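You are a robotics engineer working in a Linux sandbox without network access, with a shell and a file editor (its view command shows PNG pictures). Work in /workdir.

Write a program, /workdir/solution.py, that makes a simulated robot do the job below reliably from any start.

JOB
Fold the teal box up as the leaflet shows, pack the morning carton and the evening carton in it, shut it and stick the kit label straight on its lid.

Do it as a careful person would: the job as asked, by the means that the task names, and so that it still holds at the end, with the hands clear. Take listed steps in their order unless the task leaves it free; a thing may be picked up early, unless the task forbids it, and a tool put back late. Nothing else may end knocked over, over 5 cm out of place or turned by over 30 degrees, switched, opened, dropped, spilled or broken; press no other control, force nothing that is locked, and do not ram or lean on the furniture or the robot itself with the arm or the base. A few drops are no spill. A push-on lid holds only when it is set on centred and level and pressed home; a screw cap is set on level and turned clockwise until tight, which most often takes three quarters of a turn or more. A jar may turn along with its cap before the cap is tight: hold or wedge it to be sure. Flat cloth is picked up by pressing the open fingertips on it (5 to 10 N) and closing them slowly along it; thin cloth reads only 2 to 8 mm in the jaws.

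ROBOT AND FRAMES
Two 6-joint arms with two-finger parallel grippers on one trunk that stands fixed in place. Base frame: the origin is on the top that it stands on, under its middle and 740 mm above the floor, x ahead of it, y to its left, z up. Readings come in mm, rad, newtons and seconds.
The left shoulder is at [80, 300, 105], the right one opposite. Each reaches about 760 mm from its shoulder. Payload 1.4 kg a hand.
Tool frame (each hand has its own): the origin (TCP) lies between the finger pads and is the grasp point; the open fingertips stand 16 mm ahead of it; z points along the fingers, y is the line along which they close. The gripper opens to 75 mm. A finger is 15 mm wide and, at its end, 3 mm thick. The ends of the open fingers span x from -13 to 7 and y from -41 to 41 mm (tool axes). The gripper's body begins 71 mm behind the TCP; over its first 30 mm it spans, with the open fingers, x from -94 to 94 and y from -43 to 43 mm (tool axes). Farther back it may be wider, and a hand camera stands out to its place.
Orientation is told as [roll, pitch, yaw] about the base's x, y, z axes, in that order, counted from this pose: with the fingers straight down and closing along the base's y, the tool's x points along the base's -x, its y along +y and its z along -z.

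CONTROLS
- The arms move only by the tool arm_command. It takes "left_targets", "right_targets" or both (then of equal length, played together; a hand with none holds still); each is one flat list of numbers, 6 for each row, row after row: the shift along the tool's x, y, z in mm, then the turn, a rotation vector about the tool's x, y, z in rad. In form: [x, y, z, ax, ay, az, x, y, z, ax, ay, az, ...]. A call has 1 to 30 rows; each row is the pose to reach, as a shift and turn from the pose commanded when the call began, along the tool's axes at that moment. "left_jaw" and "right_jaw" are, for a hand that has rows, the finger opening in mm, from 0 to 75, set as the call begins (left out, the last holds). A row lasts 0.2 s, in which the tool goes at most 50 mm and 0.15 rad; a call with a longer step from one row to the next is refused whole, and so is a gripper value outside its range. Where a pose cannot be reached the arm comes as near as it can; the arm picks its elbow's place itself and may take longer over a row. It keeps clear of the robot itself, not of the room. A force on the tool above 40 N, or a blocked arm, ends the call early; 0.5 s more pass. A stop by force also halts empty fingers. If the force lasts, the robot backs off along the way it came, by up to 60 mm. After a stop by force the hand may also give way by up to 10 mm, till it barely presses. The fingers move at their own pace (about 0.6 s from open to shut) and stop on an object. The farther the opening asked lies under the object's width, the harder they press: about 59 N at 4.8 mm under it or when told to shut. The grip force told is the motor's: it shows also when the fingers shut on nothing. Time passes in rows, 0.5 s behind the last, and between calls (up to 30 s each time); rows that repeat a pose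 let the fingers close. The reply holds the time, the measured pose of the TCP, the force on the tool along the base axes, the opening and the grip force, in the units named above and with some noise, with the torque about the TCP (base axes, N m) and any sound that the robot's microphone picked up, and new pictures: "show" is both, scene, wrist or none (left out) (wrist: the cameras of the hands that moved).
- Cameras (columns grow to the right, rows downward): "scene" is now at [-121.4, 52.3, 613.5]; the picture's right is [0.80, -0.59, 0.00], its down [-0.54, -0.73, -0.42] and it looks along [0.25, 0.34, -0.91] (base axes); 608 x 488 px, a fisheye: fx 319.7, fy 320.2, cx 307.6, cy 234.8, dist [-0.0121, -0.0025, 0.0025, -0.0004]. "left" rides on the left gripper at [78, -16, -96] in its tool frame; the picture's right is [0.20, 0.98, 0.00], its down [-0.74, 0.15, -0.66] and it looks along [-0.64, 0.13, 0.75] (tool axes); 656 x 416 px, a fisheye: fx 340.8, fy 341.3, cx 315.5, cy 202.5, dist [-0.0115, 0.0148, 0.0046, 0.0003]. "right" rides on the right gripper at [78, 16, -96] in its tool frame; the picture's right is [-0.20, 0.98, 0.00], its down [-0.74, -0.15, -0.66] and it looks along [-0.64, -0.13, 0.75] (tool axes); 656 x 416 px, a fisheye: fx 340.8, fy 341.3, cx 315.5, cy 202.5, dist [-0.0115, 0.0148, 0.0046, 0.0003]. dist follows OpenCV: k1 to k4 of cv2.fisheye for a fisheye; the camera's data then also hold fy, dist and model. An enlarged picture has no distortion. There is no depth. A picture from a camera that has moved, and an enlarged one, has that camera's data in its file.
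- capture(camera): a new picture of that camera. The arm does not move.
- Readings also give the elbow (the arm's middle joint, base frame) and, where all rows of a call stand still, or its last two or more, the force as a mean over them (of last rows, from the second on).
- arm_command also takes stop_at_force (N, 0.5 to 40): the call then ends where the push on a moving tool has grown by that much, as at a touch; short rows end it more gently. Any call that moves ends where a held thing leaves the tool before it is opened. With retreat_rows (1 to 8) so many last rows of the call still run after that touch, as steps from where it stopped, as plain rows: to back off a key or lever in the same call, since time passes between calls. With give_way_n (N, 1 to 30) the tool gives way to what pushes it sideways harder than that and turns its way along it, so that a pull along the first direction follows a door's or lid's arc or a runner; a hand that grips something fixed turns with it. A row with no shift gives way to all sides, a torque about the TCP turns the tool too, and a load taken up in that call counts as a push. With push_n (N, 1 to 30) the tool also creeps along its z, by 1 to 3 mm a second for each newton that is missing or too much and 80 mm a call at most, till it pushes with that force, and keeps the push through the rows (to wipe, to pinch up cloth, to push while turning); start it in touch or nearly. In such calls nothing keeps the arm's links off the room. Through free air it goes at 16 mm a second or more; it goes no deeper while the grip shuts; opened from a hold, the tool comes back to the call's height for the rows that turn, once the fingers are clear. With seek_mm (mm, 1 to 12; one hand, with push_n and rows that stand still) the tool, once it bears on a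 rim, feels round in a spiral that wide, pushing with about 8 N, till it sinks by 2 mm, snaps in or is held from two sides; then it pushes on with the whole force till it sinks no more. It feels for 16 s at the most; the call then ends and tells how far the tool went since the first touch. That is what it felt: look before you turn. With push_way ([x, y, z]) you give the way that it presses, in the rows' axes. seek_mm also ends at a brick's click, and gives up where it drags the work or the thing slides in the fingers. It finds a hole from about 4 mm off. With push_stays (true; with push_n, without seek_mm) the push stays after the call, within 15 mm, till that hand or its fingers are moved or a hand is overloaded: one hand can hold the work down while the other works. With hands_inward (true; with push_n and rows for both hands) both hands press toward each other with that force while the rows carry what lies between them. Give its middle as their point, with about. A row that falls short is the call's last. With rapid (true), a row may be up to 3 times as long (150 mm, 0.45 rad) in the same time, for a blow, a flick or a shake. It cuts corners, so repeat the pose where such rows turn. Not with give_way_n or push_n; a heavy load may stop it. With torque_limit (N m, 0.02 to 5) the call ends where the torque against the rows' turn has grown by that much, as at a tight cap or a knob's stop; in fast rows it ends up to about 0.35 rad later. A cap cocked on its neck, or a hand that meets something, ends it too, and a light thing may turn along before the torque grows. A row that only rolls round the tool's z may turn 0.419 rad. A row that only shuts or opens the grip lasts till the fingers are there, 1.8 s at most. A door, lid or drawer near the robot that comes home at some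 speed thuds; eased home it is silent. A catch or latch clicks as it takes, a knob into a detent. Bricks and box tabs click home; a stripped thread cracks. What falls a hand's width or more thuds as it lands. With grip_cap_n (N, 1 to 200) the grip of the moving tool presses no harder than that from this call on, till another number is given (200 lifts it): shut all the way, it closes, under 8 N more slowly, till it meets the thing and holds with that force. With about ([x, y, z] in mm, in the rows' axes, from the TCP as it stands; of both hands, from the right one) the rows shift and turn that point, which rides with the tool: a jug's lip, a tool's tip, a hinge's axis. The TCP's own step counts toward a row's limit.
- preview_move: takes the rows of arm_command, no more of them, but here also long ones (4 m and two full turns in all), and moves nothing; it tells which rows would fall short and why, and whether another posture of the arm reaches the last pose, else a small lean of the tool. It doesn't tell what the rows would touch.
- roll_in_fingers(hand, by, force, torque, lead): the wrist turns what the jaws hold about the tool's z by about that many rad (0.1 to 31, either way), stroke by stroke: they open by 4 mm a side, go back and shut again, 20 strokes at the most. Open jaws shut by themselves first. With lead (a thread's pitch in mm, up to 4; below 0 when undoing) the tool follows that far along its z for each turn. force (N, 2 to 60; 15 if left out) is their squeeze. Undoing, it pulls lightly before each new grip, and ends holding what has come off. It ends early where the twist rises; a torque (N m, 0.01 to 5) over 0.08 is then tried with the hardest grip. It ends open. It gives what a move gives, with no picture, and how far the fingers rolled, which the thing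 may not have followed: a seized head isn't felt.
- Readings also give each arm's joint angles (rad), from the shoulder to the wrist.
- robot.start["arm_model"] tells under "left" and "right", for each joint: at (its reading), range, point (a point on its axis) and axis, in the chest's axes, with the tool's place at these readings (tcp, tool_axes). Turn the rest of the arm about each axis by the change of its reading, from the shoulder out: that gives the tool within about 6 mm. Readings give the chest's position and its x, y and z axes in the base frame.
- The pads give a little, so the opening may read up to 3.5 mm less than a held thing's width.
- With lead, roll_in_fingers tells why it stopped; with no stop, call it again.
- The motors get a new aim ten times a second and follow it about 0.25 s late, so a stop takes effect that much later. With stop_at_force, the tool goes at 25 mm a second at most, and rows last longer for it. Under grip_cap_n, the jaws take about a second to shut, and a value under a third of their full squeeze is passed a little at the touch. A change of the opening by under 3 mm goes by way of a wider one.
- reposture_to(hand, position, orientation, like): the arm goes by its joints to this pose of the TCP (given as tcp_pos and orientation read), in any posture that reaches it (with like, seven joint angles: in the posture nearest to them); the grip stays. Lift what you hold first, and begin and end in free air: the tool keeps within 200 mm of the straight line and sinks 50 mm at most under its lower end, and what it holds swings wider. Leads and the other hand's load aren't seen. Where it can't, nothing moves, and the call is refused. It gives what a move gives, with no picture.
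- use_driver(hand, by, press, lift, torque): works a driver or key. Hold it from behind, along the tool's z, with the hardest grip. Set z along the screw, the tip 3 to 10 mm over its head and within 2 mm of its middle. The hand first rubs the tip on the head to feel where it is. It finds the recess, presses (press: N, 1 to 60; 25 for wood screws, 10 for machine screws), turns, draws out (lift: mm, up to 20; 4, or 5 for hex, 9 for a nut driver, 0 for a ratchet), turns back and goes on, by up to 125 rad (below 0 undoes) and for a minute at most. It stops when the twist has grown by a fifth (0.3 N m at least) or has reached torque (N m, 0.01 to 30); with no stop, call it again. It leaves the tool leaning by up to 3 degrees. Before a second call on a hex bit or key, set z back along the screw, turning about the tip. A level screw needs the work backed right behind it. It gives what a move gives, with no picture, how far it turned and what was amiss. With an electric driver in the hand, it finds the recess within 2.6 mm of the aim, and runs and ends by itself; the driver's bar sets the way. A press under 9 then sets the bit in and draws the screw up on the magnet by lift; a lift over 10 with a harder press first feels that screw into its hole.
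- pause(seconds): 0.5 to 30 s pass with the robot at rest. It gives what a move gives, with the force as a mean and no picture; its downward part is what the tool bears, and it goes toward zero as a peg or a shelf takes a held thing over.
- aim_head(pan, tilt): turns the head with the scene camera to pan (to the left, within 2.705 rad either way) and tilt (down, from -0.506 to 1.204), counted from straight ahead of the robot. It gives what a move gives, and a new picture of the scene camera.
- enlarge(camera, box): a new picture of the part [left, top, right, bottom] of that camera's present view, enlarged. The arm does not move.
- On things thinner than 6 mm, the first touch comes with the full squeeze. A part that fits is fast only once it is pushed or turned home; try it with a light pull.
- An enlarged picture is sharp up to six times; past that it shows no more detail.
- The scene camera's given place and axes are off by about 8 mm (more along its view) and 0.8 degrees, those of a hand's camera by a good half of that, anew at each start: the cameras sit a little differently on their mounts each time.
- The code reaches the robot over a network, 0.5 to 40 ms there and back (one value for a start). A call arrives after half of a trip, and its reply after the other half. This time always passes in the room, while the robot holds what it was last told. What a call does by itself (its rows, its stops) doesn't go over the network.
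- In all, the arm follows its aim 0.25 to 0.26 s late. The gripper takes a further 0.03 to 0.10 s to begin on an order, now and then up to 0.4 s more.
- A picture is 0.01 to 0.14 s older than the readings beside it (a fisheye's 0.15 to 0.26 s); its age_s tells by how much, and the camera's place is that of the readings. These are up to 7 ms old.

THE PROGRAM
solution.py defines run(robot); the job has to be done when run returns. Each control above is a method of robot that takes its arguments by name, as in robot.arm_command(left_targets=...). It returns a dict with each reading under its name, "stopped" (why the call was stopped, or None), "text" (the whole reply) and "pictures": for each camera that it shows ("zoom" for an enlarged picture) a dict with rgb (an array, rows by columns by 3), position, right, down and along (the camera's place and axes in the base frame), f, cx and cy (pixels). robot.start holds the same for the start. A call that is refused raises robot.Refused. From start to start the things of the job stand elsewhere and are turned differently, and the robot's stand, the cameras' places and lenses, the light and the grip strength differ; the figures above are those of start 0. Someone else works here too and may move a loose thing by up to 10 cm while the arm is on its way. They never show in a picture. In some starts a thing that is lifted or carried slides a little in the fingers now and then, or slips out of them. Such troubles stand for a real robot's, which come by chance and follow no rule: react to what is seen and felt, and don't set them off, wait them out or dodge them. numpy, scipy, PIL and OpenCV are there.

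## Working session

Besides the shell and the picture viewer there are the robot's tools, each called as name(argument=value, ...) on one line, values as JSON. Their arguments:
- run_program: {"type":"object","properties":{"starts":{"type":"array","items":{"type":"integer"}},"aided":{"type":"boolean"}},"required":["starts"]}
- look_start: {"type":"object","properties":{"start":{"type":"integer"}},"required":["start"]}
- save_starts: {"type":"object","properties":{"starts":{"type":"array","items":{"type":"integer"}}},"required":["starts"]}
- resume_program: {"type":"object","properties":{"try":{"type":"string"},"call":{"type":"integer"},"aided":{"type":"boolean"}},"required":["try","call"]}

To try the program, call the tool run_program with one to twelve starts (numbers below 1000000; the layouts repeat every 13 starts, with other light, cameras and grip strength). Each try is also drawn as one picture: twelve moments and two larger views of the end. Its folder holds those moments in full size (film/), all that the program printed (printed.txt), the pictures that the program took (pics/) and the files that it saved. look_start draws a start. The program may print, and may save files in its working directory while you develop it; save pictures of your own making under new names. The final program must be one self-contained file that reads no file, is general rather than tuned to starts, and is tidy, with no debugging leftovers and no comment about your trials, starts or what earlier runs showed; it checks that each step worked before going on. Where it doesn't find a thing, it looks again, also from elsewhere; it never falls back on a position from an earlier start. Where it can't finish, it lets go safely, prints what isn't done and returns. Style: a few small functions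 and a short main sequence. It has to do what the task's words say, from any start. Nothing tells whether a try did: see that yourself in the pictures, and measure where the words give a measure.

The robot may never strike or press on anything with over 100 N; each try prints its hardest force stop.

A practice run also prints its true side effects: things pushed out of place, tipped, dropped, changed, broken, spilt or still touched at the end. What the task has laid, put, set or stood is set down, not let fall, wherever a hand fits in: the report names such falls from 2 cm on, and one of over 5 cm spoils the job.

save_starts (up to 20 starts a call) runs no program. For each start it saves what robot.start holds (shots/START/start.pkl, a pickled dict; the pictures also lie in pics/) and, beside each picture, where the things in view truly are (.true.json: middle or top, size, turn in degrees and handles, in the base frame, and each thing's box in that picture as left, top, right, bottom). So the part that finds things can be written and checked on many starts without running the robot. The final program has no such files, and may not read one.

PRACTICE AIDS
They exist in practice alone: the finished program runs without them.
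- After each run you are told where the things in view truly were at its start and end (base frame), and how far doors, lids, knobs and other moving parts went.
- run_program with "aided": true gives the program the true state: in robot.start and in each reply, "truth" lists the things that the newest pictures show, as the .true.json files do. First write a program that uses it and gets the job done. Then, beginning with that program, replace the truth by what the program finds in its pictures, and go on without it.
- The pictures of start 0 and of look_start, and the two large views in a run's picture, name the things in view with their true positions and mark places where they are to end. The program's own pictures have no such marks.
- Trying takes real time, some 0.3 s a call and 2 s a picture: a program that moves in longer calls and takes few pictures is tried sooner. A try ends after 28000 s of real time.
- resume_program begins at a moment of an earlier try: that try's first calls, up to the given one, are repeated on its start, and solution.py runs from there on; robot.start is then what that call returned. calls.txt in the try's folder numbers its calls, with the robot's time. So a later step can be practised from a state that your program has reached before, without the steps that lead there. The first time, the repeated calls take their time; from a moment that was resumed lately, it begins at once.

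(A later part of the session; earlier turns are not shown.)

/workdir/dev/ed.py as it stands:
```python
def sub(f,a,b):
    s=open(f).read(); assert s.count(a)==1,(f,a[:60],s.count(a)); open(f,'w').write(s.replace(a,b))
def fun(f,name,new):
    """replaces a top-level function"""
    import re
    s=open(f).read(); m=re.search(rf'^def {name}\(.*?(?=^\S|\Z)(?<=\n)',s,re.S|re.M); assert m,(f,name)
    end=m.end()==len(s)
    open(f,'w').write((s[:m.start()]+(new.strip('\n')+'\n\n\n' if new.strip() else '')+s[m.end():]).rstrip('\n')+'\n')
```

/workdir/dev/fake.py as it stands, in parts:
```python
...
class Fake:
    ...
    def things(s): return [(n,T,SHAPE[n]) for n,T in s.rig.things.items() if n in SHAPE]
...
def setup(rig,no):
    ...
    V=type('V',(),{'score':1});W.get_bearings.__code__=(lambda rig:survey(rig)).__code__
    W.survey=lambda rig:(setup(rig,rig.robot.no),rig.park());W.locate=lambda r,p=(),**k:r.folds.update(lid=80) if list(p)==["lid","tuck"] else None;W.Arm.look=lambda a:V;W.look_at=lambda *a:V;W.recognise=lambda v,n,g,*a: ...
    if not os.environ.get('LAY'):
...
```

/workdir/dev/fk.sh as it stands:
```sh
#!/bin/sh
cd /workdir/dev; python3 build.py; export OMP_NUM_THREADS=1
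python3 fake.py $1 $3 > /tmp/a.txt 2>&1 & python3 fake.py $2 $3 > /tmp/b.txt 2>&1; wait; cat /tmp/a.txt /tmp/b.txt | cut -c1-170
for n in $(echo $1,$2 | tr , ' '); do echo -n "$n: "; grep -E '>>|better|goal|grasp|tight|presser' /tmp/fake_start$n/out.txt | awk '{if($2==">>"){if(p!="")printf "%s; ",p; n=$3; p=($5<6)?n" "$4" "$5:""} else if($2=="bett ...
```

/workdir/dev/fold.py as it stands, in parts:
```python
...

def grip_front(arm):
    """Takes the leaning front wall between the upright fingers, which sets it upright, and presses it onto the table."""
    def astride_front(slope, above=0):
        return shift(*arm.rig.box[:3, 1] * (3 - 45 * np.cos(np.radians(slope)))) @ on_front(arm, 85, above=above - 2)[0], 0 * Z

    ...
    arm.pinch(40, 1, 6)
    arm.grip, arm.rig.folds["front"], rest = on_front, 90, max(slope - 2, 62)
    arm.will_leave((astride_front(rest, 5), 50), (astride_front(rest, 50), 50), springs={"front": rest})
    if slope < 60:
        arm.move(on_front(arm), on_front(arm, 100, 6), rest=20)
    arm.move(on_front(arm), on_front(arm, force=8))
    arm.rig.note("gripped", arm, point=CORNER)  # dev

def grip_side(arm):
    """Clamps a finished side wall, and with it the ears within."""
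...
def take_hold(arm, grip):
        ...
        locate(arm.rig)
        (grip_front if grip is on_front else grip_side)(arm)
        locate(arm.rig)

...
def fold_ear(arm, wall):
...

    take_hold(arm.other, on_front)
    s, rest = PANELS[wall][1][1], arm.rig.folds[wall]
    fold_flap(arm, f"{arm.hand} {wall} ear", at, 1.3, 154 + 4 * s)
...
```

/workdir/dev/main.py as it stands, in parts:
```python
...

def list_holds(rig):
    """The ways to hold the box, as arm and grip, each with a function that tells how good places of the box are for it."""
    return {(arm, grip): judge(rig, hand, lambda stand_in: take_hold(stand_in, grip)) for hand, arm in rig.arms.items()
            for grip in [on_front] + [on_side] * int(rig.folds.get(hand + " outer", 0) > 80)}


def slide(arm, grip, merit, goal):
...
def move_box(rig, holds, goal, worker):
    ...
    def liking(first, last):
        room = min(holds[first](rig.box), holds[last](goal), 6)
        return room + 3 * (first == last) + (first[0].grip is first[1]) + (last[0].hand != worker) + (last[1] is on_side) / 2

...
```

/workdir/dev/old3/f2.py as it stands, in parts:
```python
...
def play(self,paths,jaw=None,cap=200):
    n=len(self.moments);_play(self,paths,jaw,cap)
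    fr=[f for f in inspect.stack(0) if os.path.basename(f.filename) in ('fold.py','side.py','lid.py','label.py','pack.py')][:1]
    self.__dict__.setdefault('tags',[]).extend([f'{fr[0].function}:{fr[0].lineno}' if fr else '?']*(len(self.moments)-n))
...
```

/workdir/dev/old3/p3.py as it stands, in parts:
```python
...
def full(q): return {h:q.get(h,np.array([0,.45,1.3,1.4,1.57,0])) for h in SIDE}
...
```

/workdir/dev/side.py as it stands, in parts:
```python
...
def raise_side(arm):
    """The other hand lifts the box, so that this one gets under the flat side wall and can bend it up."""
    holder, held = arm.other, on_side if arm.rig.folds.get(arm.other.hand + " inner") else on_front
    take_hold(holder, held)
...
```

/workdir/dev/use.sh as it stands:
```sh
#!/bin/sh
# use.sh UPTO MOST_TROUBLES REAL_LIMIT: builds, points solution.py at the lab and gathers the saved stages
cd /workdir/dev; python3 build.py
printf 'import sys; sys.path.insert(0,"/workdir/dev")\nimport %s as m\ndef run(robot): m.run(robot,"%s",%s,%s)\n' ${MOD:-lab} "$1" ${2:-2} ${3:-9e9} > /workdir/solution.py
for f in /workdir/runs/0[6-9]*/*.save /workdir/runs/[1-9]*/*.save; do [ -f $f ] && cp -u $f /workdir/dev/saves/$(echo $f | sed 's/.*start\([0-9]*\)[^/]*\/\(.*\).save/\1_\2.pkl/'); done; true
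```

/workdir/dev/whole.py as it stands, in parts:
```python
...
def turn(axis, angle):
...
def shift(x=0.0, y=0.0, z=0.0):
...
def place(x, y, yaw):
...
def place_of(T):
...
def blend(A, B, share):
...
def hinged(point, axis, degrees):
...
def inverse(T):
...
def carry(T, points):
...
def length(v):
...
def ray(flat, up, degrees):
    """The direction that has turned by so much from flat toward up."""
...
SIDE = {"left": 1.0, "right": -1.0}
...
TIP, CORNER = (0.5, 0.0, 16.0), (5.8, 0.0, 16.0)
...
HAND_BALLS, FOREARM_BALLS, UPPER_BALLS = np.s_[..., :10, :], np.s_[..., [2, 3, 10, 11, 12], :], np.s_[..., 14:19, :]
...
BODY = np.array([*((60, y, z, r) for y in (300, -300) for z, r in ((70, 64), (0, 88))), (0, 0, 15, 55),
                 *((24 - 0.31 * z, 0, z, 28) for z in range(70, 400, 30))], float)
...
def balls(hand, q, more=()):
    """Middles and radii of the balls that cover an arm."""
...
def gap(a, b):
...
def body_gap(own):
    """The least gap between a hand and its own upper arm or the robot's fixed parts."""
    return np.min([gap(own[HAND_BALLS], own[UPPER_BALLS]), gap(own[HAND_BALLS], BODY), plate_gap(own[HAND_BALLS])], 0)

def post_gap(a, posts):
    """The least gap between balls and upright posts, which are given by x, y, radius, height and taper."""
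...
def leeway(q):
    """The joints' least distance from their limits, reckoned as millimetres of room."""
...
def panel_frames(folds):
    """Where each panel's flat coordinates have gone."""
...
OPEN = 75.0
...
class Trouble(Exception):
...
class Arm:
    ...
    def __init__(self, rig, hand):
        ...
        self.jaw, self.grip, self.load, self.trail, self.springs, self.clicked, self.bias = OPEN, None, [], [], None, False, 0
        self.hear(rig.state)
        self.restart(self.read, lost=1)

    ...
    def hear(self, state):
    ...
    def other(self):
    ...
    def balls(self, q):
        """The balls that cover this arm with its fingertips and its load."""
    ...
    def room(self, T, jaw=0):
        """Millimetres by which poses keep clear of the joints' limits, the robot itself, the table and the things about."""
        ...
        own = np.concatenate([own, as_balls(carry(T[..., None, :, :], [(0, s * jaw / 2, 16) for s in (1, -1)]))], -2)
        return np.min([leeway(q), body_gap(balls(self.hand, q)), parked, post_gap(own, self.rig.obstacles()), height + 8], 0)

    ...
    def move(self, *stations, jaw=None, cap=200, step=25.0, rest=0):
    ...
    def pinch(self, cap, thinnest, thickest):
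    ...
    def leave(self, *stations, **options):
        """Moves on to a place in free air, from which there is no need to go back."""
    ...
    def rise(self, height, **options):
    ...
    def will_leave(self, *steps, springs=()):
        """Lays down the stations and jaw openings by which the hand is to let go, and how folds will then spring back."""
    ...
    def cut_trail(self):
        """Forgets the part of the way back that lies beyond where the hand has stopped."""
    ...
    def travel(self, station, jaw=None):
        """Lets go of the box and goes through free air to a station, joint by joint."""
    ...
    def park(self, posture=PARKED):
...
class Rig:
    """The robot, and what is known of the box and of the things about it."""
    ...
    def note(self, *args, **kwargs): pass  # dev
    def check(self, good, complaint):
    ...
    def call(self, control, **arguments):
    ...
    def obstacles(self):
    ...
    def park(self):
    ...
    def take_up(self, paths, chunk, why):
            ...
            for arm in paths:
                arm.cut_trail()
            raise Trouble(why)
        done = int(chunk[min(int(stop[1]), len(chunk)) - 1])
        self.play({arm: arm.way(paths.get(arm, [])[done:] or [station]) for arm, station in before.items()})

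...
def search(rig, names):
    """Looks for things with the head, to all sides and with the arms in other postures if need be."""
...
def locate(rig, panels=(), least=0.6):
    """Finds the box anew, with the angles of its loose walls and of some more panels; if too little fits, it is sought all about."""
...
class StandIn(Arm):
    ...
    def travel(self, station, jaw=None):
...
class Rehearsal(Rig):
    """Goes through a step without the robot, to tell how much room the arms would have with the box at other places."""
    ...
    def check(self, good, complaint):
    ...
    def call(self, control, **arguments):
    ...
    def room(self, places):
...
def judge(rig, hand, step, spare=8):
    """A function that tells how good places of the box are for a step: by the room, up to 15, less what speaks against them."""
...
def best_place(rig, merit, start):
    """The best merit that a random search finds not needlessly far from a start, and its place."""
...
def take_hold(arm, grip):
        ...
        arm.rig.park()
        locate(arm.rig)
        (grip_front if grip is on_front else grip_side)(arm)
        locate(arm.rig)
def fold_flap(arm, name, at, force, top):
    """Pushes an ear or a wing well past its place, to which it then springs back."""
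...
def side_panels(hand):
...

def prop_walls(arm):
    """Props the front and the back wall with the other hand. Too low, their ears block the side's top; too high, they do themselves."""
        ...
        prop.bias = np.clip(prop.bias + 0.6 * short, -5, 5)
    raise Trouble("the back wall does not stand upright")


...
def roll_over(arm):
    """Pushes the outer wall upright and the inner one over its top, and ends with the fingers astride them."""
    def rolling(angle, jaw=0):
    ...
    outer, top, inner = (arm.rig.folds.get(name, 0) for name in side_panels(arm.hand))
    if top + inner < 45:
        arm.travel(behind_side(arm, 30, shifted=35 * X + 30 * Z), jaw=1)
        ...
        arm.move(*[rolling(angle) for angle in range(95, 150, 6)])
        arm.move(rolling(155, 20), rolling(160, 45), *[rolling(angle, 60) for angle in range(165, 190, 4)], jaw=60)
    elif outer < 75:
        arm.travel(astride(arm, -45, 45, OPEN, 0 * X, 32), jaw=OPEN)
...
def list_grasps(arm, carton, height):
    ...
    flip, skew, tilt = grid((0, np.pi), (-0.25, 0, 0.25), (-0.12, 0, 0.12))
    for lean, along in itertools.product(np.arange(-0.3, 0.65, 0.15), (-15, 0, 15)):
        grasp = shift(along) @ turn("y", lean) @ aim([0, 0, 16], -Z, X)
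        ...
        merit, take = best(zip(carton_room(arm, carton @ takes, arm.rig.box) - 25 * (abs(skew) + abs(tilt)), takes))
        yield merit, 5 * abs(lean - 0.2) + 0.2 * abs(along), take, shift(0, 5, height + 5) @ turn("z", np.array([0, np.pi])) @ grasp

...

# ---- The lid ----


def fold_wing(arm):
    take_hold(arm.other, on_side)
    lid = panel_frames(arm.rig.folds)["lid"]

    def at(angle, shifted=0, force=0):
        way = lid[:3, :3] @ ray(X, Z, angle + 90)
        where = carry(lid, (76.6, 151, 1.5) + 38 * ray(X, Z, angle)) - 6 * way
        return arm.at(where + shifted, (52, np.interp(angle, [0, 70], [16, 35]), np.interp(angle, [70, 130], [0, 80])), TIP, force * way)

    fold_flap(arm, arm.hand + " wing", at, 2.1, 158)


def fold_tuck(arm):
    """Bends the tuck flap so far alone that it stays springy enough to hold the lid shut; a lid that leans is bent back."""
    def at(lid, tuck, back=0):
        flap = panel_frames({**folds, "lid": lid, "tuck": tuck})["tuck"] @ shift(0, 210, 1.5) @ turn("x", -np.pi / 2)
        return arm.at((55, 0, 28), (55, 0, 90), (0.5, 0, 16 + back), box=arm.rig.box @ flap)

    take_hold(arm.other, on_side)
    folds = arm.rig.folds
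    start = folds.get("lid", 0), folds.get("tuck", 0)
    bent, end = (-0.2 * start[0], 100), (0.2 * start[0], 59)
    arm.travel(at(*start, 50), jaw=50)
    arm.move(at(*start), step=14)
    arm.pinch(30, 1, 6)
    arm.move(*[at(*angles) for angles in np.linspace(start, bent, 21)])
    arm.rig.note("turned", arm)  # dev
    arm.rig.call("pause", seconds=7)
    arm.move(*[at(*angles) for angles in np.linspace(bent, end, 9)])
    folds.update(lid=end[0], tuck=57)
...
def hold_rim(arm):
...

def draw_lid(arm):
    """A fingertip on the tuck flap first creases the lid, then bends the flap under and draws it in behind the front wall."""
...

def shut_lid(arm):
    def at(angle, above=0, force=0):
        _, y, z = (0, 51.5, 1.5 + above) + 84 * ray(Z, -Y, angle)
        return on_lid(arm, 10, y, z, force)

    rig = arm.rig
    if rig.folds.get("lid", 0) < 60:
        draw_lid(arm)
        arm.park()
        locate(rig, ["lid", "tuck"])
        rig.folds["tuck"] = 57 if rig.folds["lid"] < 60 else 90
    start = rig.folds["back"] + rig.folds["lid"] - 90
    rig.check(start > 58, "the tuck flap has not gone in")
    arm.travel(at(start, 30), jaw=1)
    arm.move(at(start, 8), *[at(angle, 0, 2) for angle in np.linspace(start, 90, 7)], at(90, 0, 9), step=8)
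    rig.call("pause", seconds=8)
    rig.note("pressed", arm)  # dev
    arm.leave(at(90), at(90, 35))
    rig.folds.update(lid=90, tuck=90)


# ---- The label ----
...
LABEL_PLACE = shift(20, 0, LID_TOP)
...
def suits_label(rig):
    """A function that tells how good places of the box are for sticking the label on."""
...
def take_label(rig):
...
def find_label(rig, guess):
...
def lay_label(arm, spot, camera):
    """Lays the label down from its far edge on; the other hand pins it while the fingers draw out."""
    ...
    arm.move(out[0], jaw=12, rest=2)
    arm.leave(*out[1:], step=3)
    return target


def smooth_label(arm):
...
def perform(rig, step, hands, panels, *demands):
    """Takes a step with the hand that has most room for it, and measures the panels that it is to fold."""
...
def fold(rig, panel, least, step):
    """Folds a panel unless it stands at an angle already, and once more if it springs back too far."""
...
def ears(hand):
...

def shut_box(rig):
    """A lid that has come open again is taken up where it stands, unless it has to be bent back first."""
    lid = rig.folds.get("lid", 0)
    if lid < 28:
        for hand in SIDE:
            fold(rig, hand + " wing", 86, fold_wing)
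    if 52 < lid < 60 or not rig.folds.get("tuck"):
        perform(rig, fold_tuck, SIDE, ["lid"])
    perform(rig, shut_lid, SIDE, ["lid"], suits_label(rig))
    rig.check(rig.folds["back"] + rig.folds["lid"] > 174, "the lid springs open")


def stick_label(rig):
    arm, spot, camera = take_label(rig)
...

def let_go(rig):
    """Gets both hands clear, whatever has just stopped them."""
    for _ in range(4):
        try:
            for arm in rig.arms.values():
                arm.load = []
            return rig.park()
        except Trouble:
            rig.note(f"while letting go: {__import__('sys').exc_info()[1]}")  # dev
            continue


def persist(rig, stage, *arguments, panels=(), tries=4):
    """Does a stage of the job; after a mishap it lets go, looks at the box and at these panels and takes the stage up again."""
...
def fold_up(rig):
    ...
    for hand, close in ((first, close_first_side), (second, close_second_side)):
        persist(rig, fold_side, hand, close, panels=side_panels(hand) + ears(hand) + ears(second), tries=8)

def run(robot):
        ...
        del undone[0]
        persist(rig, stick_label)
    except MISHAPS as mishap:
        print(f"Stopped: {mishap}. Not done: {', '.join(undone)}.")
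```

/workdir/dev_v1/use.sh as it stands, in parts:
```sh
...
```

View /workdir/pics/m.png

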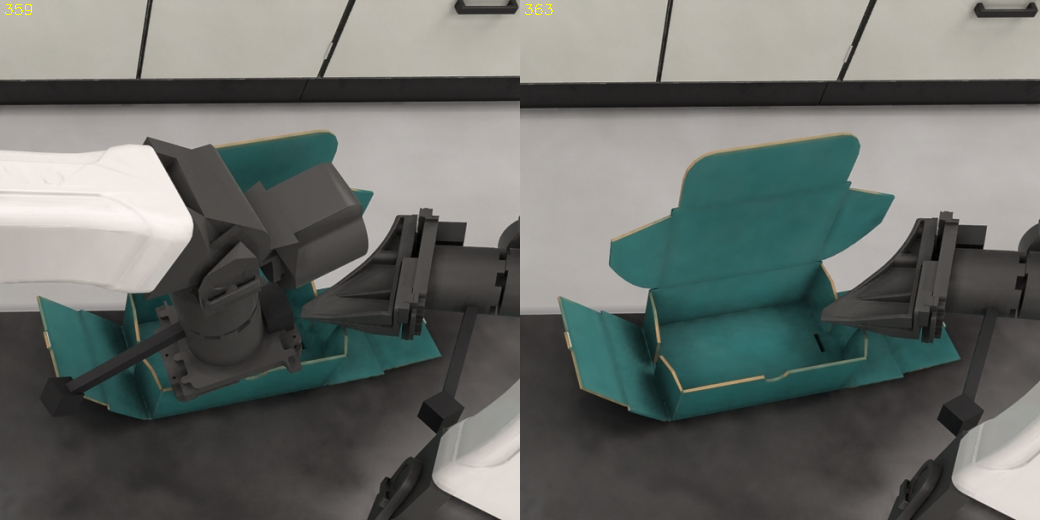

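```bash
cd /workdir/dev; cat > e_.py <<'E'
from ed import *
# B
sub('side.py','''        arm.move(rolling(155, 20), rolling(160, 45), *[rolling(angle, 60) for angle in range(165, 190, 4)], jaw=60)
''','''        arm.move(rolling(151, 20), rolling(152, 45), rolling(153, 60), jaw=60, rest=3)
        arm.move(*[rolling(angle, 60) for angle in range(157, 190, 4)])
''')
sub('side.py','top + inner < 45','top + inner < 80')
sub('side.py','''    raise Trouble("the back wall does not stand upright")
''','''    blame_ear(prop, "back")
''')
sub('side.py','''def prop_walls(arm):''','''def blame_ear(prop, wall):
    """A wall that the prop does not hold up has a splayed ear, which is then folded anew."""
    prop.rig.folds[f"{prop.hand} {wall} ear"] = 70
    raise Trouble(f"the {wall} wall does not stand upright")


def prop_walls(arm):''')
sub('side.py','''    locate(arm.rig)
    roll_over(arm)''','''    locate(arm.rig, ["front"])
    if arm.rig.folds["front"] < 81:
        blame_ear(arm.other, "front")
    roll_over(arm)''')
sub('main.py','panels=side_panels(hand) + ears(hand) + ears(second)','panels=side_panels(hand)')
# A
fun('lid.py','fold_wing','''def fold_wing(arm):
    """The push on a wing draws the back wall upright."""
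    def at(angle, shifted=0, force=0):
        lid = panel_frames({**folds, "back": np.interp(angle, [0, 30, 110, 150], [folds["back"], 90, 90, 87])})["lid"]
        where = carry(lid, (76.6, 156, 1.5) + 41 * ray(X, Z, angle) - 6 * ray(X, Z, angle + 90))
        stance = 52, np.interp(angle, [0, 70], [16, 35]), np.interp(angle, [70, 130], [0, 80])
        return arm.at(where + shifted, stance, TIP, force * lid[:3, :3] @ ray(X, Z, angle + 82))

    take_hold(arm.other, on_side)
    folds = arm.rig.folds
    fold_flap(arm, arm.hand + " wing", at, 2.7, 158)
''')
fun('lid.py','fold_tuck','''def fold_tuck(arm):
    """Bends the tuck flap so far alone that it stays springy enough to hold the lid shut."""
    def at(angle, back=0):
        flap = panel_frames({**arm.rig.folds, "tuck": angle})["tuck"] @ shift(0, 210, 1.5) @ turn("x", -np.pi / 2)
        return arm.at((55, 0, 28), (55, 0, 90), (0.5, 0, 16 + back), box=arm.rig.box @ flap)

    take_hold(arm.other, on_side)
    start = arm.rig.folds.get("tuck", 0)
    arm.travel(at(start, 50), jaw=50)
    arm.move(at(start), step=14)
    arm.pinch(30, 1, 6)
    arm.move(*[at(angle) for angle in np.linspace(start, 100, 21)])
    arm.rig.call("pause", seconds=7)
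    arm.rig.folds["tuck"] = 57
    arm.move(*[at(angle) for angle in np.linspace(100, 59, 9)])
    arm.will_leave((at(59, 50), 14))
''')
fun('lid.py','draw_lid','''def astride_lid(arm, back, lid, spot, lean, jaw, push=0, pull=0, shifted=0):
    """The open fingers astride the lid's edge: the rear one bears on the lid, the front one stands before the tuck flap."""
    top = panel_frames({"back": back, "lid": lid})["lid"]
    edge = shift(*arm.mirror * (carry(top, (30, 210 - spot, 0)) + shifted)) @ turn("x", np.radians(lean))
    return arm.at(0 * Z, (OUT, 0, 90), (5.8, -jaw / 2, 16), box=arm.rig.box @ edge)[0], (arm.rig.box @ top)[:3, :3] @ (0, -pull, push)
''')
fun('lid.py','shut_lid','''def shut_lid(arm):
    """The rear finger leads the lid down, while the front one bends the tuck flap in behind the front wall."""
    hold_rim(arm.other)
    rig, lag = arm.rig, 0 * Z
    lid = min(rig.folds.get("lid", 0), 85)
    start, half = (rig.folds["back"], lid, 16, 0, OPEN, 0.3, 0), np.clip(lid + 14, 48, 59)
    tucking = np.array(TUCKING) + np.outer([1, 1, 1, 1, 0, 0, 0, 0], [0, 1, 0, 1, 0, 0, 0]) * (half - 48)
    states = [*np.linspace(start, tucking[0], 4)[1:-1], *tucking] if lid < 70 else []
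    arm.travel(astride_lid(arm, *start[:5], shifted=(20, 14, 45)), jaw=OPEN)
    arm.move(astride_lid(arm, *start[:5], shifted=(0, 14, lid / 8)), astride_lid(arm, *start), step=10)
    for state in [*states, PRESSED]:
        arm.move(astride_lid(arm, *state, lag), jaw=None if state[4] == arm.jaw else state[4], step=4)
        arm.will_leave((arm.at(arm.where() + 12 * Z, (OUT, 0, 90)), OPEN), (arm.at((60, 5, 215), (OUT, 0, 90)), OPEN))
        behind = arm.lag(astride_lid(arm, *state))
        rig.note(f"lid {np.round(state)} {behind}", arm, point=(5.8, -arm.jaw / 2, 16))  # dev
        rig.check(length(behind) < 18, "the tuck flap catches")
        lag = np.clip(lag + behind, -7, 7)
    rig.call("pause", seconds=8)
    arm.rise(40)
    rig.folds.update(lid=90, tuck=90)
''')
sub('lid.py','''# ---- The lid ----
''','''# ---- The lid ----

# The states by which the lid is shut: the angles of back wall and lid, the rear fingertip's distance from the lid's edge,
# the hand's lean to the front, its opening, its push on the lid and its pull toward the hinge.
TUCKING = [(90, 48, 16, -12, OPEN, 1.6, 0), (90, 48, 35, -6, 62, 2, 0.8), (84, 48, 36, 3, 51, 1.2, 2), (84, 49, 37, 11, 41, 0.6, 2.8),
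           (84, 63, 37, 22, 41, 1, 2.5), (86, 72, 37, 18, 41, 1.8, 2.2), (90, 76, 30, 3, 70, 2.5, 0), (88, 86, 26, 0, 70, 4, 0)]
PRESSED = (85, 96, 22, 0, 70, 9, 0)
OUT = 45
''')
fun('main.py','shut_box','''def shut_box(rig):
    """A lid that has come open again is taken up where it stands."""
    if rig.folds.get("lid", 0) < 20:
        for hand in SIDE:
            fold(rig, hand + " wing", 86, fold_wing)
        if rig.folds.get("tuck", 0) < 40:
            perform(rig, fold_tuck, SIDE, ["lid"])
    rig.folds["tuck"] = 57 if rig.folds["lid"] < 70 else 90
    perform(rig, shut_lid, SIDE, ["lid"], suits_label(rig))
    rig.check(rig.folds["back"] + rig.folds["lid"] > 174, "the lid springs open")
''')
sub('main.py','''57 if rig.folds["lid"] < 70''','''57 if rig.folds.get("lid", 0) < 70''')
# C
sub('kin.py','''    """The least gap between a hand and its own upper arm or the robot's fixed parts."""
    return np.min([gap(own[HAND_BALLS], own[UPPER_BALLS]), gap(own[HAND_BALLS], BODY),''','''    """The least gap between a hand and its own upper arm, or between an arm and the robot's fixed parts."""
    return np.min([gap(own[HAND_BALLS], own[UPPER_BALLS]), gap(own[..., :13, :], BODY),''')
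sub('rig.py','''        self.hear(rig.state)
''','''        self.refused = np.full((1, 6), 9.0)
        self.hear(rig.state)
''')
sub('rig.py','''        return np.min([leeway(q), body_gap(balls(self.hand, q)), parked, post_gap(own, self.rig.obstacles()), height + 8], 0)''',
'''        # Postures near one that the robot has refused as too close to itself are taken to lack room.
        trust = 80 * length(q[..., None, :] - self.refused).min(-1) - 20
        return np.min([leeway(q), body_gap(balls(self.hand, q)), trust, parked, post_gap(own, self.rig.obstacles()), height + 8], 0)''')
sub('rig.py','''                arm.cut_trail()
''','''                arm.cut_trail()
                if re.search(arm.hand + " hand out of reach.*would meet", self.state["text"]):
                    arm.refused = np.vstack([arm.refused, arm.q])
''')
sub('pack.py','''        yield merit, 5 * abs(lean - 0.2) + 0.2 * abs(along), take,''','''        yield merit - across, 5 * abs(lean - 0.2) + 0.2 * abs(along), take,''')
sub('pack.py','''    for lean, along in itertools''','''    across = max(-SIDE[arm.hand] * carton[1, 3], 0) * max(130 - carton[0, 3], 0) / 400
    for lean, along in itertools''')
fun('main.py','let_go','''def let_go(rig):
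    """Gets both hands clear, whatever has just stopped them; a hand whose way back is barred looks for another."""
    for tried in range(5):
        try:
            for arm in rig.arms.values():
                arm.load = []
            return rig.park()
        except Trouble:
            rig.note(f"while letting go: {__import__('sys').exc_info()[1]}")  # dev
            if tried:
                rig.arms[rig.mover].trail = []
''')
# E
fun('main.py','stick_label','''def place_label(rig):
    arm, spot, camera = take_label(rig)
    locate(rig)
    lay_label(arm, spot, camera)
    return arm


def stick_label(rig, arm):
    """Smooths the label down, and tells by how many degrees it lies askew."""
    smooth_label(arm)
    rig.park()
    locate(rig)
    yaw = place_of(inverse(rig.box) @ find_label(rig, rig.box @ LABEL_PLACE))[2]
    return abs(np.degrees(np.arctan(np.tan(yaw))))
''')
sub('main.py','''        persist(rig, stick_label)
''','''        rig.check(persist(rig, stick_label, persist(rig, place_label)) < 6, "the label sticks askew")
''')
sub('label.py','''    arm.leave(*out[1:], step=3)
    return target
''','''    arm.leave(*out[1:], step=3)
''')
E
python3 e_.py && python3 build.py; sed -i 's/r.folds.update(lid=80) if list(p)==\["lid","tuck"\] else None/None/' fake.py
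cat > q3.py <<'E'
from why import *
import whole
for out in (25,35,45,55):
    whole.OUT=out
    for no in (3,8,6):
        rig=Rig(R);fake.setup(rig,no);del rig.things['morning'],rig.things['evening'];o=''
        for h in SIDE:
            f,rig.folds=STEPS(h)['shut'];r=Rehearsal(rig,h,f);m=judge(rig,h,f)
            P=place(*np.random.default_rng(0).uniform([180,-250,-2.2],[330,250,-.9],(400,3)).T)
            s,B=best_place(rig,m,place(240,rig.box[1,3]/2,-1.57))
            o+=f' {h[0]} {s:.0f} n{(m(P)>5).sum()} {np.round(place_of(B)*[1,1,57.3]).astype(int)} {why(rig,r,B,2)} |'
        print(out,no,o,flush=True)
E
time python3 q3.py
```

```text
25 3  l 15 n59 [240  68 -90]  | r 15 n54 [240  68 -90]  |
25 8  l 15 n9 [ 253 -113  -82]  | r 13 n0 [ 235 -107 -128] c0  |
25 6  l 15 n98 [240 -60 -90]  | r 15 n106 [240 -60 -90]  |
35 3  l 15 n59 [240  68 -90]  | r 15 n60 [240  68 -90]  |
35 8  l 15 n11 [ 253 -113  -82]  | r 13 n0 [ 234 -101 -133] c0  |
35 6  l 15 n118 [240 -60 -90]  | r 15 n131 [240 -60 -90]  |
45 3  l 15 n44 [239  67 -91]  | r 15 n46 [240  68 -90]  |
45 8  l 14 n7 [ 227 -153  -75]  | r 5 n0 [ 245 -127  -91] lthing75 5 land+127 |
45 6  l 15 n115 [240 -60 -90]  | r 15 n120 [240 -62 -89]  |
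55 3  l 15 n35 [247  62 -93]  | r 15 n39 [240  68 -90]  |
55 8  l 14 n3 [ 243 -172  -81]  | r 5 n0 [ 248 -126  -92] lthing75 5 land+127 |
55 6  l 15 n110 [240 -60 -90]  | r 15 n120 [248 -58 -88]  |
real	1m21.246s
user	1m20.508s
sys	0m0.270s
```

```bash
cd /workdir/dev; cat > e_.py <<'E'
from ed import *
s=open('lid.py').read().replace('OUT = 45\n','').replace('(OUT, 0, 90)','(38, 0, 90)');open('lid.py','w').write(s)
sub('lid.py','''        arm.will_leave((arm.at(arm.where() + 12 * Z, (38, 0, 90)), OPEN), (arm.at((60, 5, 215), (38, 0, 90)), OPEN))
''','''        arm.will_leave(*[(arm.at(where, (38, 0, 90)), OPEN) for where in (arm.where() + 12 * Z, (90, -20, 190))])
''')
E
python3 e_.py; python3 build.py; cat > t_.py <<'E'
from why import *
rig=Rig(R)
for h in SIDE:
  for st in [(84,0,16,0,75,.3,0),*TUCKING,PRESSED]:
    T,p=astride_lid(rig.arms[h],*st);F=panel_frames({'back':st[0],'lid':st[1],'tuck':57})
    print(h,st,carry(T,[(5.8,s*st[4]/2,16) for s in (1,-1)]).round().tolist(),p,'edge',carry(F['lid'],(0,210,0))[1:],'tip',carry(F['tuck'],(0,262,0))[1:])
    if h=='right':break
E
python3 t_.py; (sh fk.sh 3 8 2>&1 | tail -40 | cut -c1-200)
```

```text
left (84, 0, 16, 0, 75, 0.3, 0) [[-30.0, 68.0, 143.0], [-30.0, -7.0, 143.0]] [ 0.  -0.3  0. ] edge [ 69.6 159. ] tip [ 28.6 193. ]
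left (90, 48, 16, -12, 75.0, 1.6, 0) [[-30.0, -10.0, 117.0], [-30.0, -83.0, 133.0]] [ 0.  -1.1 -1.2] edge [-21.4 128.2] tip [-73.1 115.1]
left (90, 48, 35, -6, 62, 2, 0.8) [[-30.0, 5.0, 105.0], [-30.0, -57.0, 111.0]] [ 0.  -0.7 -2. ] edge [-21.4 128.2] tip [-73.1 115.1]
left (84, 48, 36, 3, 51, 1.2, 2) [[-30.0, 16.0, 108.0], [-30.0, -35.0, 106.0]] [ 0.   0.4 -2.3] edge [ -7.8 135.1] tip [-60.5 127.5]
left (84, 49, 37, 11, 41, 0.6, 2.8) [[-30.0, 16.0, 107.0], [-30.0, -24.0, 99.0]] [ 0.   1.5 -2.5] edge [ -9.1 134. ] tip [-61.7 125.4]
left (84, 63, 37, 22, 41, 1, 2.5) [[-30.0, 6.0, 95.0], [-30.0, -32.0, 80.0]] [ 0.   1.6 -2.2] edge [-25.  115.6] tip [-73.9  94.6]
left (86, 72, 37, 18, 41, 1.8, 2.2) [[-30.0, -2.0, 85.0], [-30.0, -41.0, 72.0]] [ 0.   1.4 -2.5] edge [-36.1  99. ] tip [-80.1  69. ]
left (90, 76, 30, 3, 70, 2.5, 0) [[-30.0, -16.0, 79.0], [-30.0, -85.0, 75.0]] [ 0.  -0.6 -2.4] edge [-44.7  86. ] tip [-84.1  50.2]
left (88, 86, 26, 0, 70, 4, 0) [[-30.0, -19.0, 70.0], [-30.0, -89.0, 70.0]] [ 0.  -0.4 -4. ] edge [-45.2  72.4] tip [-79.3  31.4]
left (85, 96, 22, 0, 70, 9, 0) [[-30.0, -21.0, 60.0], [-30.0, -91.0, 60.0]] [ 0.   0.2 -9. ] edge [-42.9  60. ] tip [-71.7  15.2]
right (84, 0, 16, 0, 75, 0.3, 0) [[30.0, -7.0, 143.0], [30.0, 68.0, 143.0]] [ 0.  -0.3  0. ] edge [ 69.6 159. ] tip [ 28.6 193. ]
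3 calls 279 time 767 box [252.1  97.7  -1.3]
8 [117] slid [ 181.4 -135.5 -137. ]: Rcam/Rupper -29, Rcam/footR -21, Rsta/Rupper -18, Rsta/footR -1.4
8 [121] down: LIMIT right J1 0.015
8 [148] rolled: Lf+0/label 2.6
8 [241] follow 158.0 [0.8 1.  0.1]: Lcam/label 3.9
8 [244] >> fold_wing right -12: Lcam/label 2.8
8 calls 342 time 934 box [ 263.  -119.4   -1.5]
3: 
8: goal -2 [; goal 1 [; bend_back left 1; bend_front left 2; fold_front_ear right -9; raise_side left -6; tight10@[127]; close_first_side left -2; grasp -6 right; pack right -4; fold_wing left 4; 
```

```bash
cd /workdir/dev; python3 why.py 8,2,9,1 raise,side1 260,-240,-90 260,-300,-90 260,-350,-90 250,-280,-105 250,-200,-115 2>&1 | grep " l " | cut -c1-200
```

```text
8 raise l 260,-240,-90 rJ6- -58 raise_side+5; rled -46 raise_side+5; lthing75 -37 raise_side+6
8 raise l 260,-300,-90 rJ6- -138 raise_side+5; rled -126 raise_side+5; lJ3- -77 raise_side+9
8 raise l 260,-350,-90 rJ6- -170 raise_side+5; rled -158 raise_side+5; lJ3- -77 raise_side+13
8 raise l 250,-280,-105 rJ6- -75 raise_side+7; rled -63 raise_side+5; rbody -25 raise_side+7
8 raise l 250,-200,-115 rbody -38 raise_side+5
8 side1 l 260,-240,-90 lJ3- 1 seat_tab+11; rJ4+ 4 __init__+54; lbody 6 seat_tab+11
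8 side1 l 260,-300,-90 lJ3- -77 grip_front+7; lled -65 roll_over+10; rJ4+ -32 __init__+54
8 side1 l 260,-350,-90 lJ3- -77 grip_front+7; lled -66 roll_over+20; rJ4+ -61 __init__+54
8 side1 l 250,-280,-105 lJ3- -77 seat_tab+11; lled -65 prop_walls+13; rbody -33 wedge_ears+17
8 side1 l 250,-200,-115 rbody -45 wedge_ears+17
2 raise l 260,-240,-90 rJ6- -58 raise_side+5; rled -46 raise_side+5; lthing75 -12 raise_side+6
2 raise l 260,-300,-90 rJ6- -138 raise_side+5; rled -126 raise_side+5; lJ3- -77 raise_side+9
2 raise l 260,-350,-90 rJ6- -170 raise_side+5; rled -158 raise_side+5; lJ3- -77 raise_side+13
2 raise l 250,-280,-105 rJ6- -75 raise_side+7; rled -63 raise_side+5; rbody -25 raise_side+7
2 raise l 250,-200,-115 rbody -38 raise_side+5
2 side1 l 260,-240,-90 lJ3- 1 seat_tab+11; rJ4+ 4 __init__+54; lbody 6 seat_tab+11
2 side1 l 260,-300,-90 lJ3- -77 grip_front+7; lled -65 roll_over+10; rJ4+ -32 __init__+54
2 side1 l 260,-350,-90 lJ3- -77 grip_front+7; lled -66 roll_over+20; rJ4+ -61 __init__+54
2 side1 l 250,-280,-105 lJ3- -77 seat_tab+11; lled -65 prop_walls+13; rbody -33 wedge_ears+17
2 side1 l 250,-200,-115 rbody -45 wedge_ears+17
9 raise l 260,-240,-90 c10 rJ6- -58 raise_side+5; rled -46 raise_side+5; lthing75 -3 raise_side+6
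9 raise l 260,-300,-90 c57 rJ6- -138 raise_side+5; rled -126 raise_side+5; lJ3- -77 raise_side+9
9 raise l 260,-350,-90 c57 rJ6- -170 raise_side+5; rled -158 raise_side+5; lJ3- -77 raise_side+13
9 raise l 250,-280,-105 c57 rJ6- -75 raise_side+7; rled -63 raise_side+5; rbody -25 raise_side+7
9 raise l 250,-200,-115 rbody -38 raise_side+5
9 side1 l 260,-240,-90 c10 lJ3- 1 seat_tab+11; rJ4+ 4 __init__+54; lbody 6 seat_tab+11
9 side1 l 260,-300,-90 c57 lJ3- -77 grip_front+7; lled -65 roll_over+10; rJ4+ -32 __init__+54
9 side1 l 260,-350,-90 c57 lJ3- -77 grip_front+7; lled -66 roll_over+20; rJ4+ -61 __init__+54
9 side1 l 250,-280,-105 c57 lJ3- -77 seat_tab+11; lled -65 prop_walls+13; rbody -33 wedge_ears+17
9 side1 l 250,-200,-115 rbody -45 wedge_ears+17
1 raise l 260,-240,-90 c55 rJ6- -58 raise_side+5; rled -46 raise_side+5; rbody -2 raise_side+5
1 raise l 260,-300,-90 c57 rJ6- -138 raise_side+5; rled -126 raise_side+5; lJ3- -77 raise_side+9
1 raise l 260,-350,-90 c57 rJ6- -170 raise_side+5; rled -158 raise_side+5; lJ3- -77 raise_side+13
1 raise l 250,-280,-105 c57 rJ6- -75 raise_side+7; rled -63 raise_side+5; rbody -25 raise_side+7
1 raise l 250,-200,-115 rbody -38 raise_side+5
1 side1 l 260,-240,-90 c55 lJ3- 1 seat_tab+11; rJ4+ 4 __init__+54; lbody 6 seat_tab+11
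1 side1 l 260,-300,-90 c57 lJ3- -77 grip_front+7; lled -65 roll_over+10; rJ4+ -32 __init__+54
1 side1 l 260,-350,-90 c57 lJ3- -77 grip_front+7; lled -66 roll_over+20; rJ4+ -61 __init__+54
1 side1 l 250,-280,-105 c57 lJ3- -77 seat_tab+11; lled -65 prop_walls+13; rbody -33 wedge_ears+17
1 side1 l 250,-200,-115 rbody -45 wedge_ears+17
```

```bash
cd /workdir/dev; cat > q3.py <<'E'
from why import *
import whole
V=eval(sys.argv[1])
def on_front(arm, slope=91, force=0, lifted=0, above=0):
    box = shift(z=lifted) @ arm.rig.box @ hinged((0, -51.5, 1.5), "x", 90 - slope)
    lean = 20 if arm.rig.folds.get(arm.hand + " outer") else 33
    if arm.hand=='right': return arm.at((VV[0], -51.5, 32 + above), (VV[1], 0, VV[2]), CORNER, -force * Z, box)
    return arm.at((62, -51.5, 32 + above), (lean, 0, 90), CORNER, -force * Z, box)
whole.on_front=on_front
for VV in V:
    for no in (8,9):
      rig=Rig(R);fake.setup(rig,no)
      for n in ('raise','fear','bear'):
        h='left';f,rig.folds=STEPS(h)[n];r=Rehearsal(rig,h,f);m=judge(rig,h,f)
        s,B=best_place(rig,m,place(240,-150,-1.7))
        print(VV,no,n,f'{s:.0f} {np.round(place_of(B)*[1,1,57.3]).astype(int)} {why(rig,r,B,3)}',flush=True)
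E
(OMP_NUM_THREADS=1 python3 q3.py "[(62,33,-90),(50,15,-90)]" > /tmp/a.txt &  OMP_NUM_THREADS=1 python3 q3.py "[(50,15,90),(20,20,90)]" > /tmp/b.txt; wait; cat /tmp/a.txt /tmp/b.txt)
```

```text
(62, 33, -90) 8 raise -14 [ 258 -291  -99] lthing75 -4 raise_side+6; rbody 4 raise_side+7; lJ3- 4 raise_side+9
(62, 33, -90) 8 fear 12 [ 243 -199  -65] c0 
(62, 33, -90) 8 bear 9 [ 266 -243  -92] 
(62, 33, -90) 9 raise 3 [ 218 -223  -72] c1 lthing75 9 raise_side+6
(62, 33, -90) 9 fear 14 [ 268 -145  -87] 
(62, 33, -90) 9 bear 14 [ 258 -180  -81] 
(50, 15, -90) 8 raise -17 [ 255 -294  -99] lthing75 -6 raise_side+6; lJ3- -5 raise_side+9; rbody 1 raise_side+5
(50, 15, -90) 8 fear -8 [ 238 -197  -60] c0 arms -5 fold_flap+5; lpole 3 fold_flap+3
(50, 15, -90) 8 bear 8 [ 257 -257  -82] 
(50, 15, -90) 9 raise 2 [ 235 -227  -70] c2 lthing75 8 raise_side+6; lJ6+ 9 raise_side+4
(50, 15, -90) 9 fear -7 [ 241 -186  -59] arms -5 fold_flap+5; lpole 2 fold_flap+3
(50, 15, -90) 9 bear 13 [ 266 -178  -82] 
(50, 15, 90) 8 raise 8 [ 177 -133 -136] c1 
(50, 15, 90) 8 fear -25 [ 225 -188  -58] c0 arms -22 fold_flap+5; lpole -14 fold_flap+3
(50, 15, 90) 8 bear -13 [ 250 -203 -103] c0 arms -11 fold_flap+5; rbody 2 grip_front+7; lthing75 6 fold_flap+8
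(50, 15, 90) 9 raise 12 [ 171 -104 -136] 
(50, 15, 90) 9 fear -23 [ 250 -166  -86] arms -22 fold_flap+5
(50, 15, 90) 9 bear -11 [ 241 -152  -97] arms -11 fold_flap+5; rbody -5 grip_front+7; lthing75 3 fold_flap+5
(20, 20, 90) 8 raise -1 [ 169 -124 -139] c2 lJ4+ 3 raise_side+4; arms 5 raise_side+10
(20, 20, 90) 8 fear -29 [ 221 -188  -58] c0 arms -27 fold_flap+5; lpole -16 fold_flap+3; rbody -1 grip_front+8
(20, 20, 90) 8 bear -33 [ 215 -187  -59] c0 arms -31 fold_flap+5; lthing75 -30 fold_flap+4; lJ6+ -16 fold_flap+8
(20, 20, 90) 9 raise 6 [ 151 -110 -139] c1000 
(20, 20, 90) 9 fear -27 [ 234 -140 -109] arms -27 fold_flap+5; rbody -8 grip_front+7
(20, 20, 90) 9 bear -31 [ 240 -150  -97] arms -31 fold_flap+5; rbody -5 grip_front+7; lthing75 3 fold_flap+5
```

```bash
cd /workdir/dev; cat > e_.py <<'E'
from ed import *
fun('fold.py','on_front','''def on_front(arm, slope=91, force=0, lifted=0, above=0, along=53, lean=17):
    box = shift(z=lifted) @ arm.rig.box @ hinged((0, -51.5, 1.5), "x", 90 - slope)
    return arm.at((along, -51.5, 32 + above), (lean, 0, 90), CORNER, -force * Z, box)


def on_front_end(arm, *angle_and_force, **options):
    """A grip on the front wall that leaves the other hand room for the ears."""
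    return on_front(arm, *angle_and_force, **options, along=62, lean=22 if arm.rig.folds.get(arm.hand + " outer", 0) > 25 else 33)
''')
sub('fold.py','def grip_front(arm):','def grip_front(arm, grip=on_front):')
sub('fold.py','@ on_front(arm, 85, above=above - 2)[0]','@ grip(arm, 85, above=above - 2)[0]')
sub('fold.py','rest = on_front, 90,','rest = grip, 90,')
sub('fold.py','''        arm.move(on_front(arm), on_front(arm, 100, 6), rest=20)
    arm.move(on_front(arm), on_front(arm, force=8))''','''        arm.move(grip(arm), grip(arm, 100, 6), rest=20)
    arm.move(grip(arm), grip(arm, force=8))''')
sub('fold.py','''        (grip_front if grip is on_front else grip_side)(arm)
''','''        if grip is on_side:
            grip_side(arm)
        else:
            grip_front(arm, grip)
''')
sub('fold.py','''    take_hold(arm.other, on_front)
    s, rest''','''    take_hold(arm.other, on_front_end)
    s, rest''')
fun('main.py','list_holds','''def list_holds(rig):
    """The ways to hold the box, as arm and grip, each with a function that tells how good places of the box are for it."""
    fronts = [on_front_end] * any(rig.folds.get(ear, 0) < 74 for hand in SIDE for ear in ears(hand)) + [on_front]
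    return {(arm, grip): judge(rig, hand, lambda stand_in: take_hold(stand_in, grip)) for hand, arm in rig.arms.items()
            for grip in fronts + [on_side] * int(rig.folds.get(hand + " outer", 0) > 80)}
''')
sub('main.py','''        room = min(holds[first](rig.box), holds[last](goal), 6)
''','''        midway = max(holds[hold](blend(rig.box, goal, 0.5)) for hold in (first, last))
        room = min(holds[first](rig.box), midway + 12, holds[last](goal), 6)
''')
sub('side.py','on_side if arm.rig.folds.get(arm.other.hand + " inner") else on_front','on_side if arm.rig.folds.get(arm.other.hand + " inner", 0) > 75 else on_front')
E
python3 e_.py; python3 build.py; export OMP_NUM_THREADS=1; (python3 why.py 1,2 grip,fear,bear,raise,side1,raise2,side2,wing,tuck,shut > /tmp/a.txt & python3 why.py 8,9 grip,fear,bear,raise,side1,raise2,side2,wing,tuck,shut > /tmp/b.txt; wait; cat /tmp/a.txt /tmp/b.txt | cut -c1-170)
```

```text
1 bear l 7 [ 185 -111 -144] c1000 
1 side1 l -1 [ 245 -189  -78] lbody 7 seat_tab+11; rbody 7 wedge_ears+17; lJ4+ 9 grip_side+3
1 side1 r -22 [ 242 -125  -98] c2 rbody -13 grip_side+8; lthing75 -9 __init__+54
1 raise2 l -0 [ 240 -134 -111] lthing75 7 raise_side+7; rJ4+ 8 grip_side+3
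1 tuck r -14 [ 218  -25 -116] c0 lthing75 -12 grip_side+4; rJ3+ -12 fold_tuck+11; rbody -2 fold_tuck+11
2 side1 r -12 [ 265 -114  -98] c0 lthing75 -8 __init__+54; rbody -4 seat_tab+23
2 wing l 6 [ 254 -135 -108] lthing75 7 fold_flap+8
2 tuck r -20 [263 -24 -81] c1 rJ4+ -16 fold_tuck+8; rJ3+ -16 fold_tuck+11; lthing75 -12 grip_side+4
8 grip r 1 [ 225 -161  -53] c5 
8 fear l 0 [ 264 -208  -86] c0 rJ4+ 7 __init__+54
8 fear r -10 [ 262 -206  -95] c2 rJ6- -5 fold_flap+3; rbody 1 fold_flap+4; rled 7 fold_flap+3
8 bear l -3 [ 267 -225  -89] rJ6- 2 __init__+54; lthing75 3 fold_flap+5; rbody 10 grip_front+7
8 raise r -8 [ 257 -203  -99] c1 rJ4+ -3 raise_side+4; rbody 2 raise_side+9; rled 9 raise_side+4
8 side1 l -1 [ 259 -185  -82] lthing75 1 roll_over+10; rbody 6 wedge_ears+17
8 side1 r -41 [ 242 -192  -62] c1 rJ4+ -38 roll_over+9; rbody -31 grip_side+8; rled -26 roll_over+9
8 raise2 l -8 [ 245 -158 -113] c4 lthing75 -2 raise_side+7; rJ4+ 2 __init__+54; rbody 3 grip_side+8
8 side2 l -2 [ 245 -149 -113] c1 lthing75 1 roll_over+10; rJ4+ 6 grip_side+3; rbody 8 __init__+54
8 side2 r 6 [ 255 -111  -80] lthing75 9 grip_side+4
8 wing l 4 [227 -98 -95] lthing75 5 fold_flap+8
8 tuck r -14 [ 244  306 -115] rparked 3 fold_tuck+11; lbody 8 grip_side+8
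9 side1 r -14 [ 274 -134  -89] c0 rbody -7 grip_side+8; lthing75 -2 __init__+54
9 tuck r -14 [ 234  -34 -119] lthing75 -12 grip_side+4; rJ3+ -12 fold_tuck+11; rbody -2 fold_tuck+11
```

```bash
cd /workdir/dev; (sh fk.sh 4 2 2>&1 | tail -30 | cut -c1-200); sh use.sh "" 6 2900
```

```text
4 calls 294 time 783 box [ 320.7 -105.5   -1.5]
2 [231] follow 158.0 [0.8 1.1 0.3]: Lcam/label 3.8
2 [234] >> fold_wing right -0: Lcam/label 2.8
2 calls 311 time 845 box [253.  -98.5  -1.9]
4: goal 7 [129.8; grasp 0 left; pack left 0; 
2: close_first_side left 5; pack right 5; fold_wing left 5; 
```

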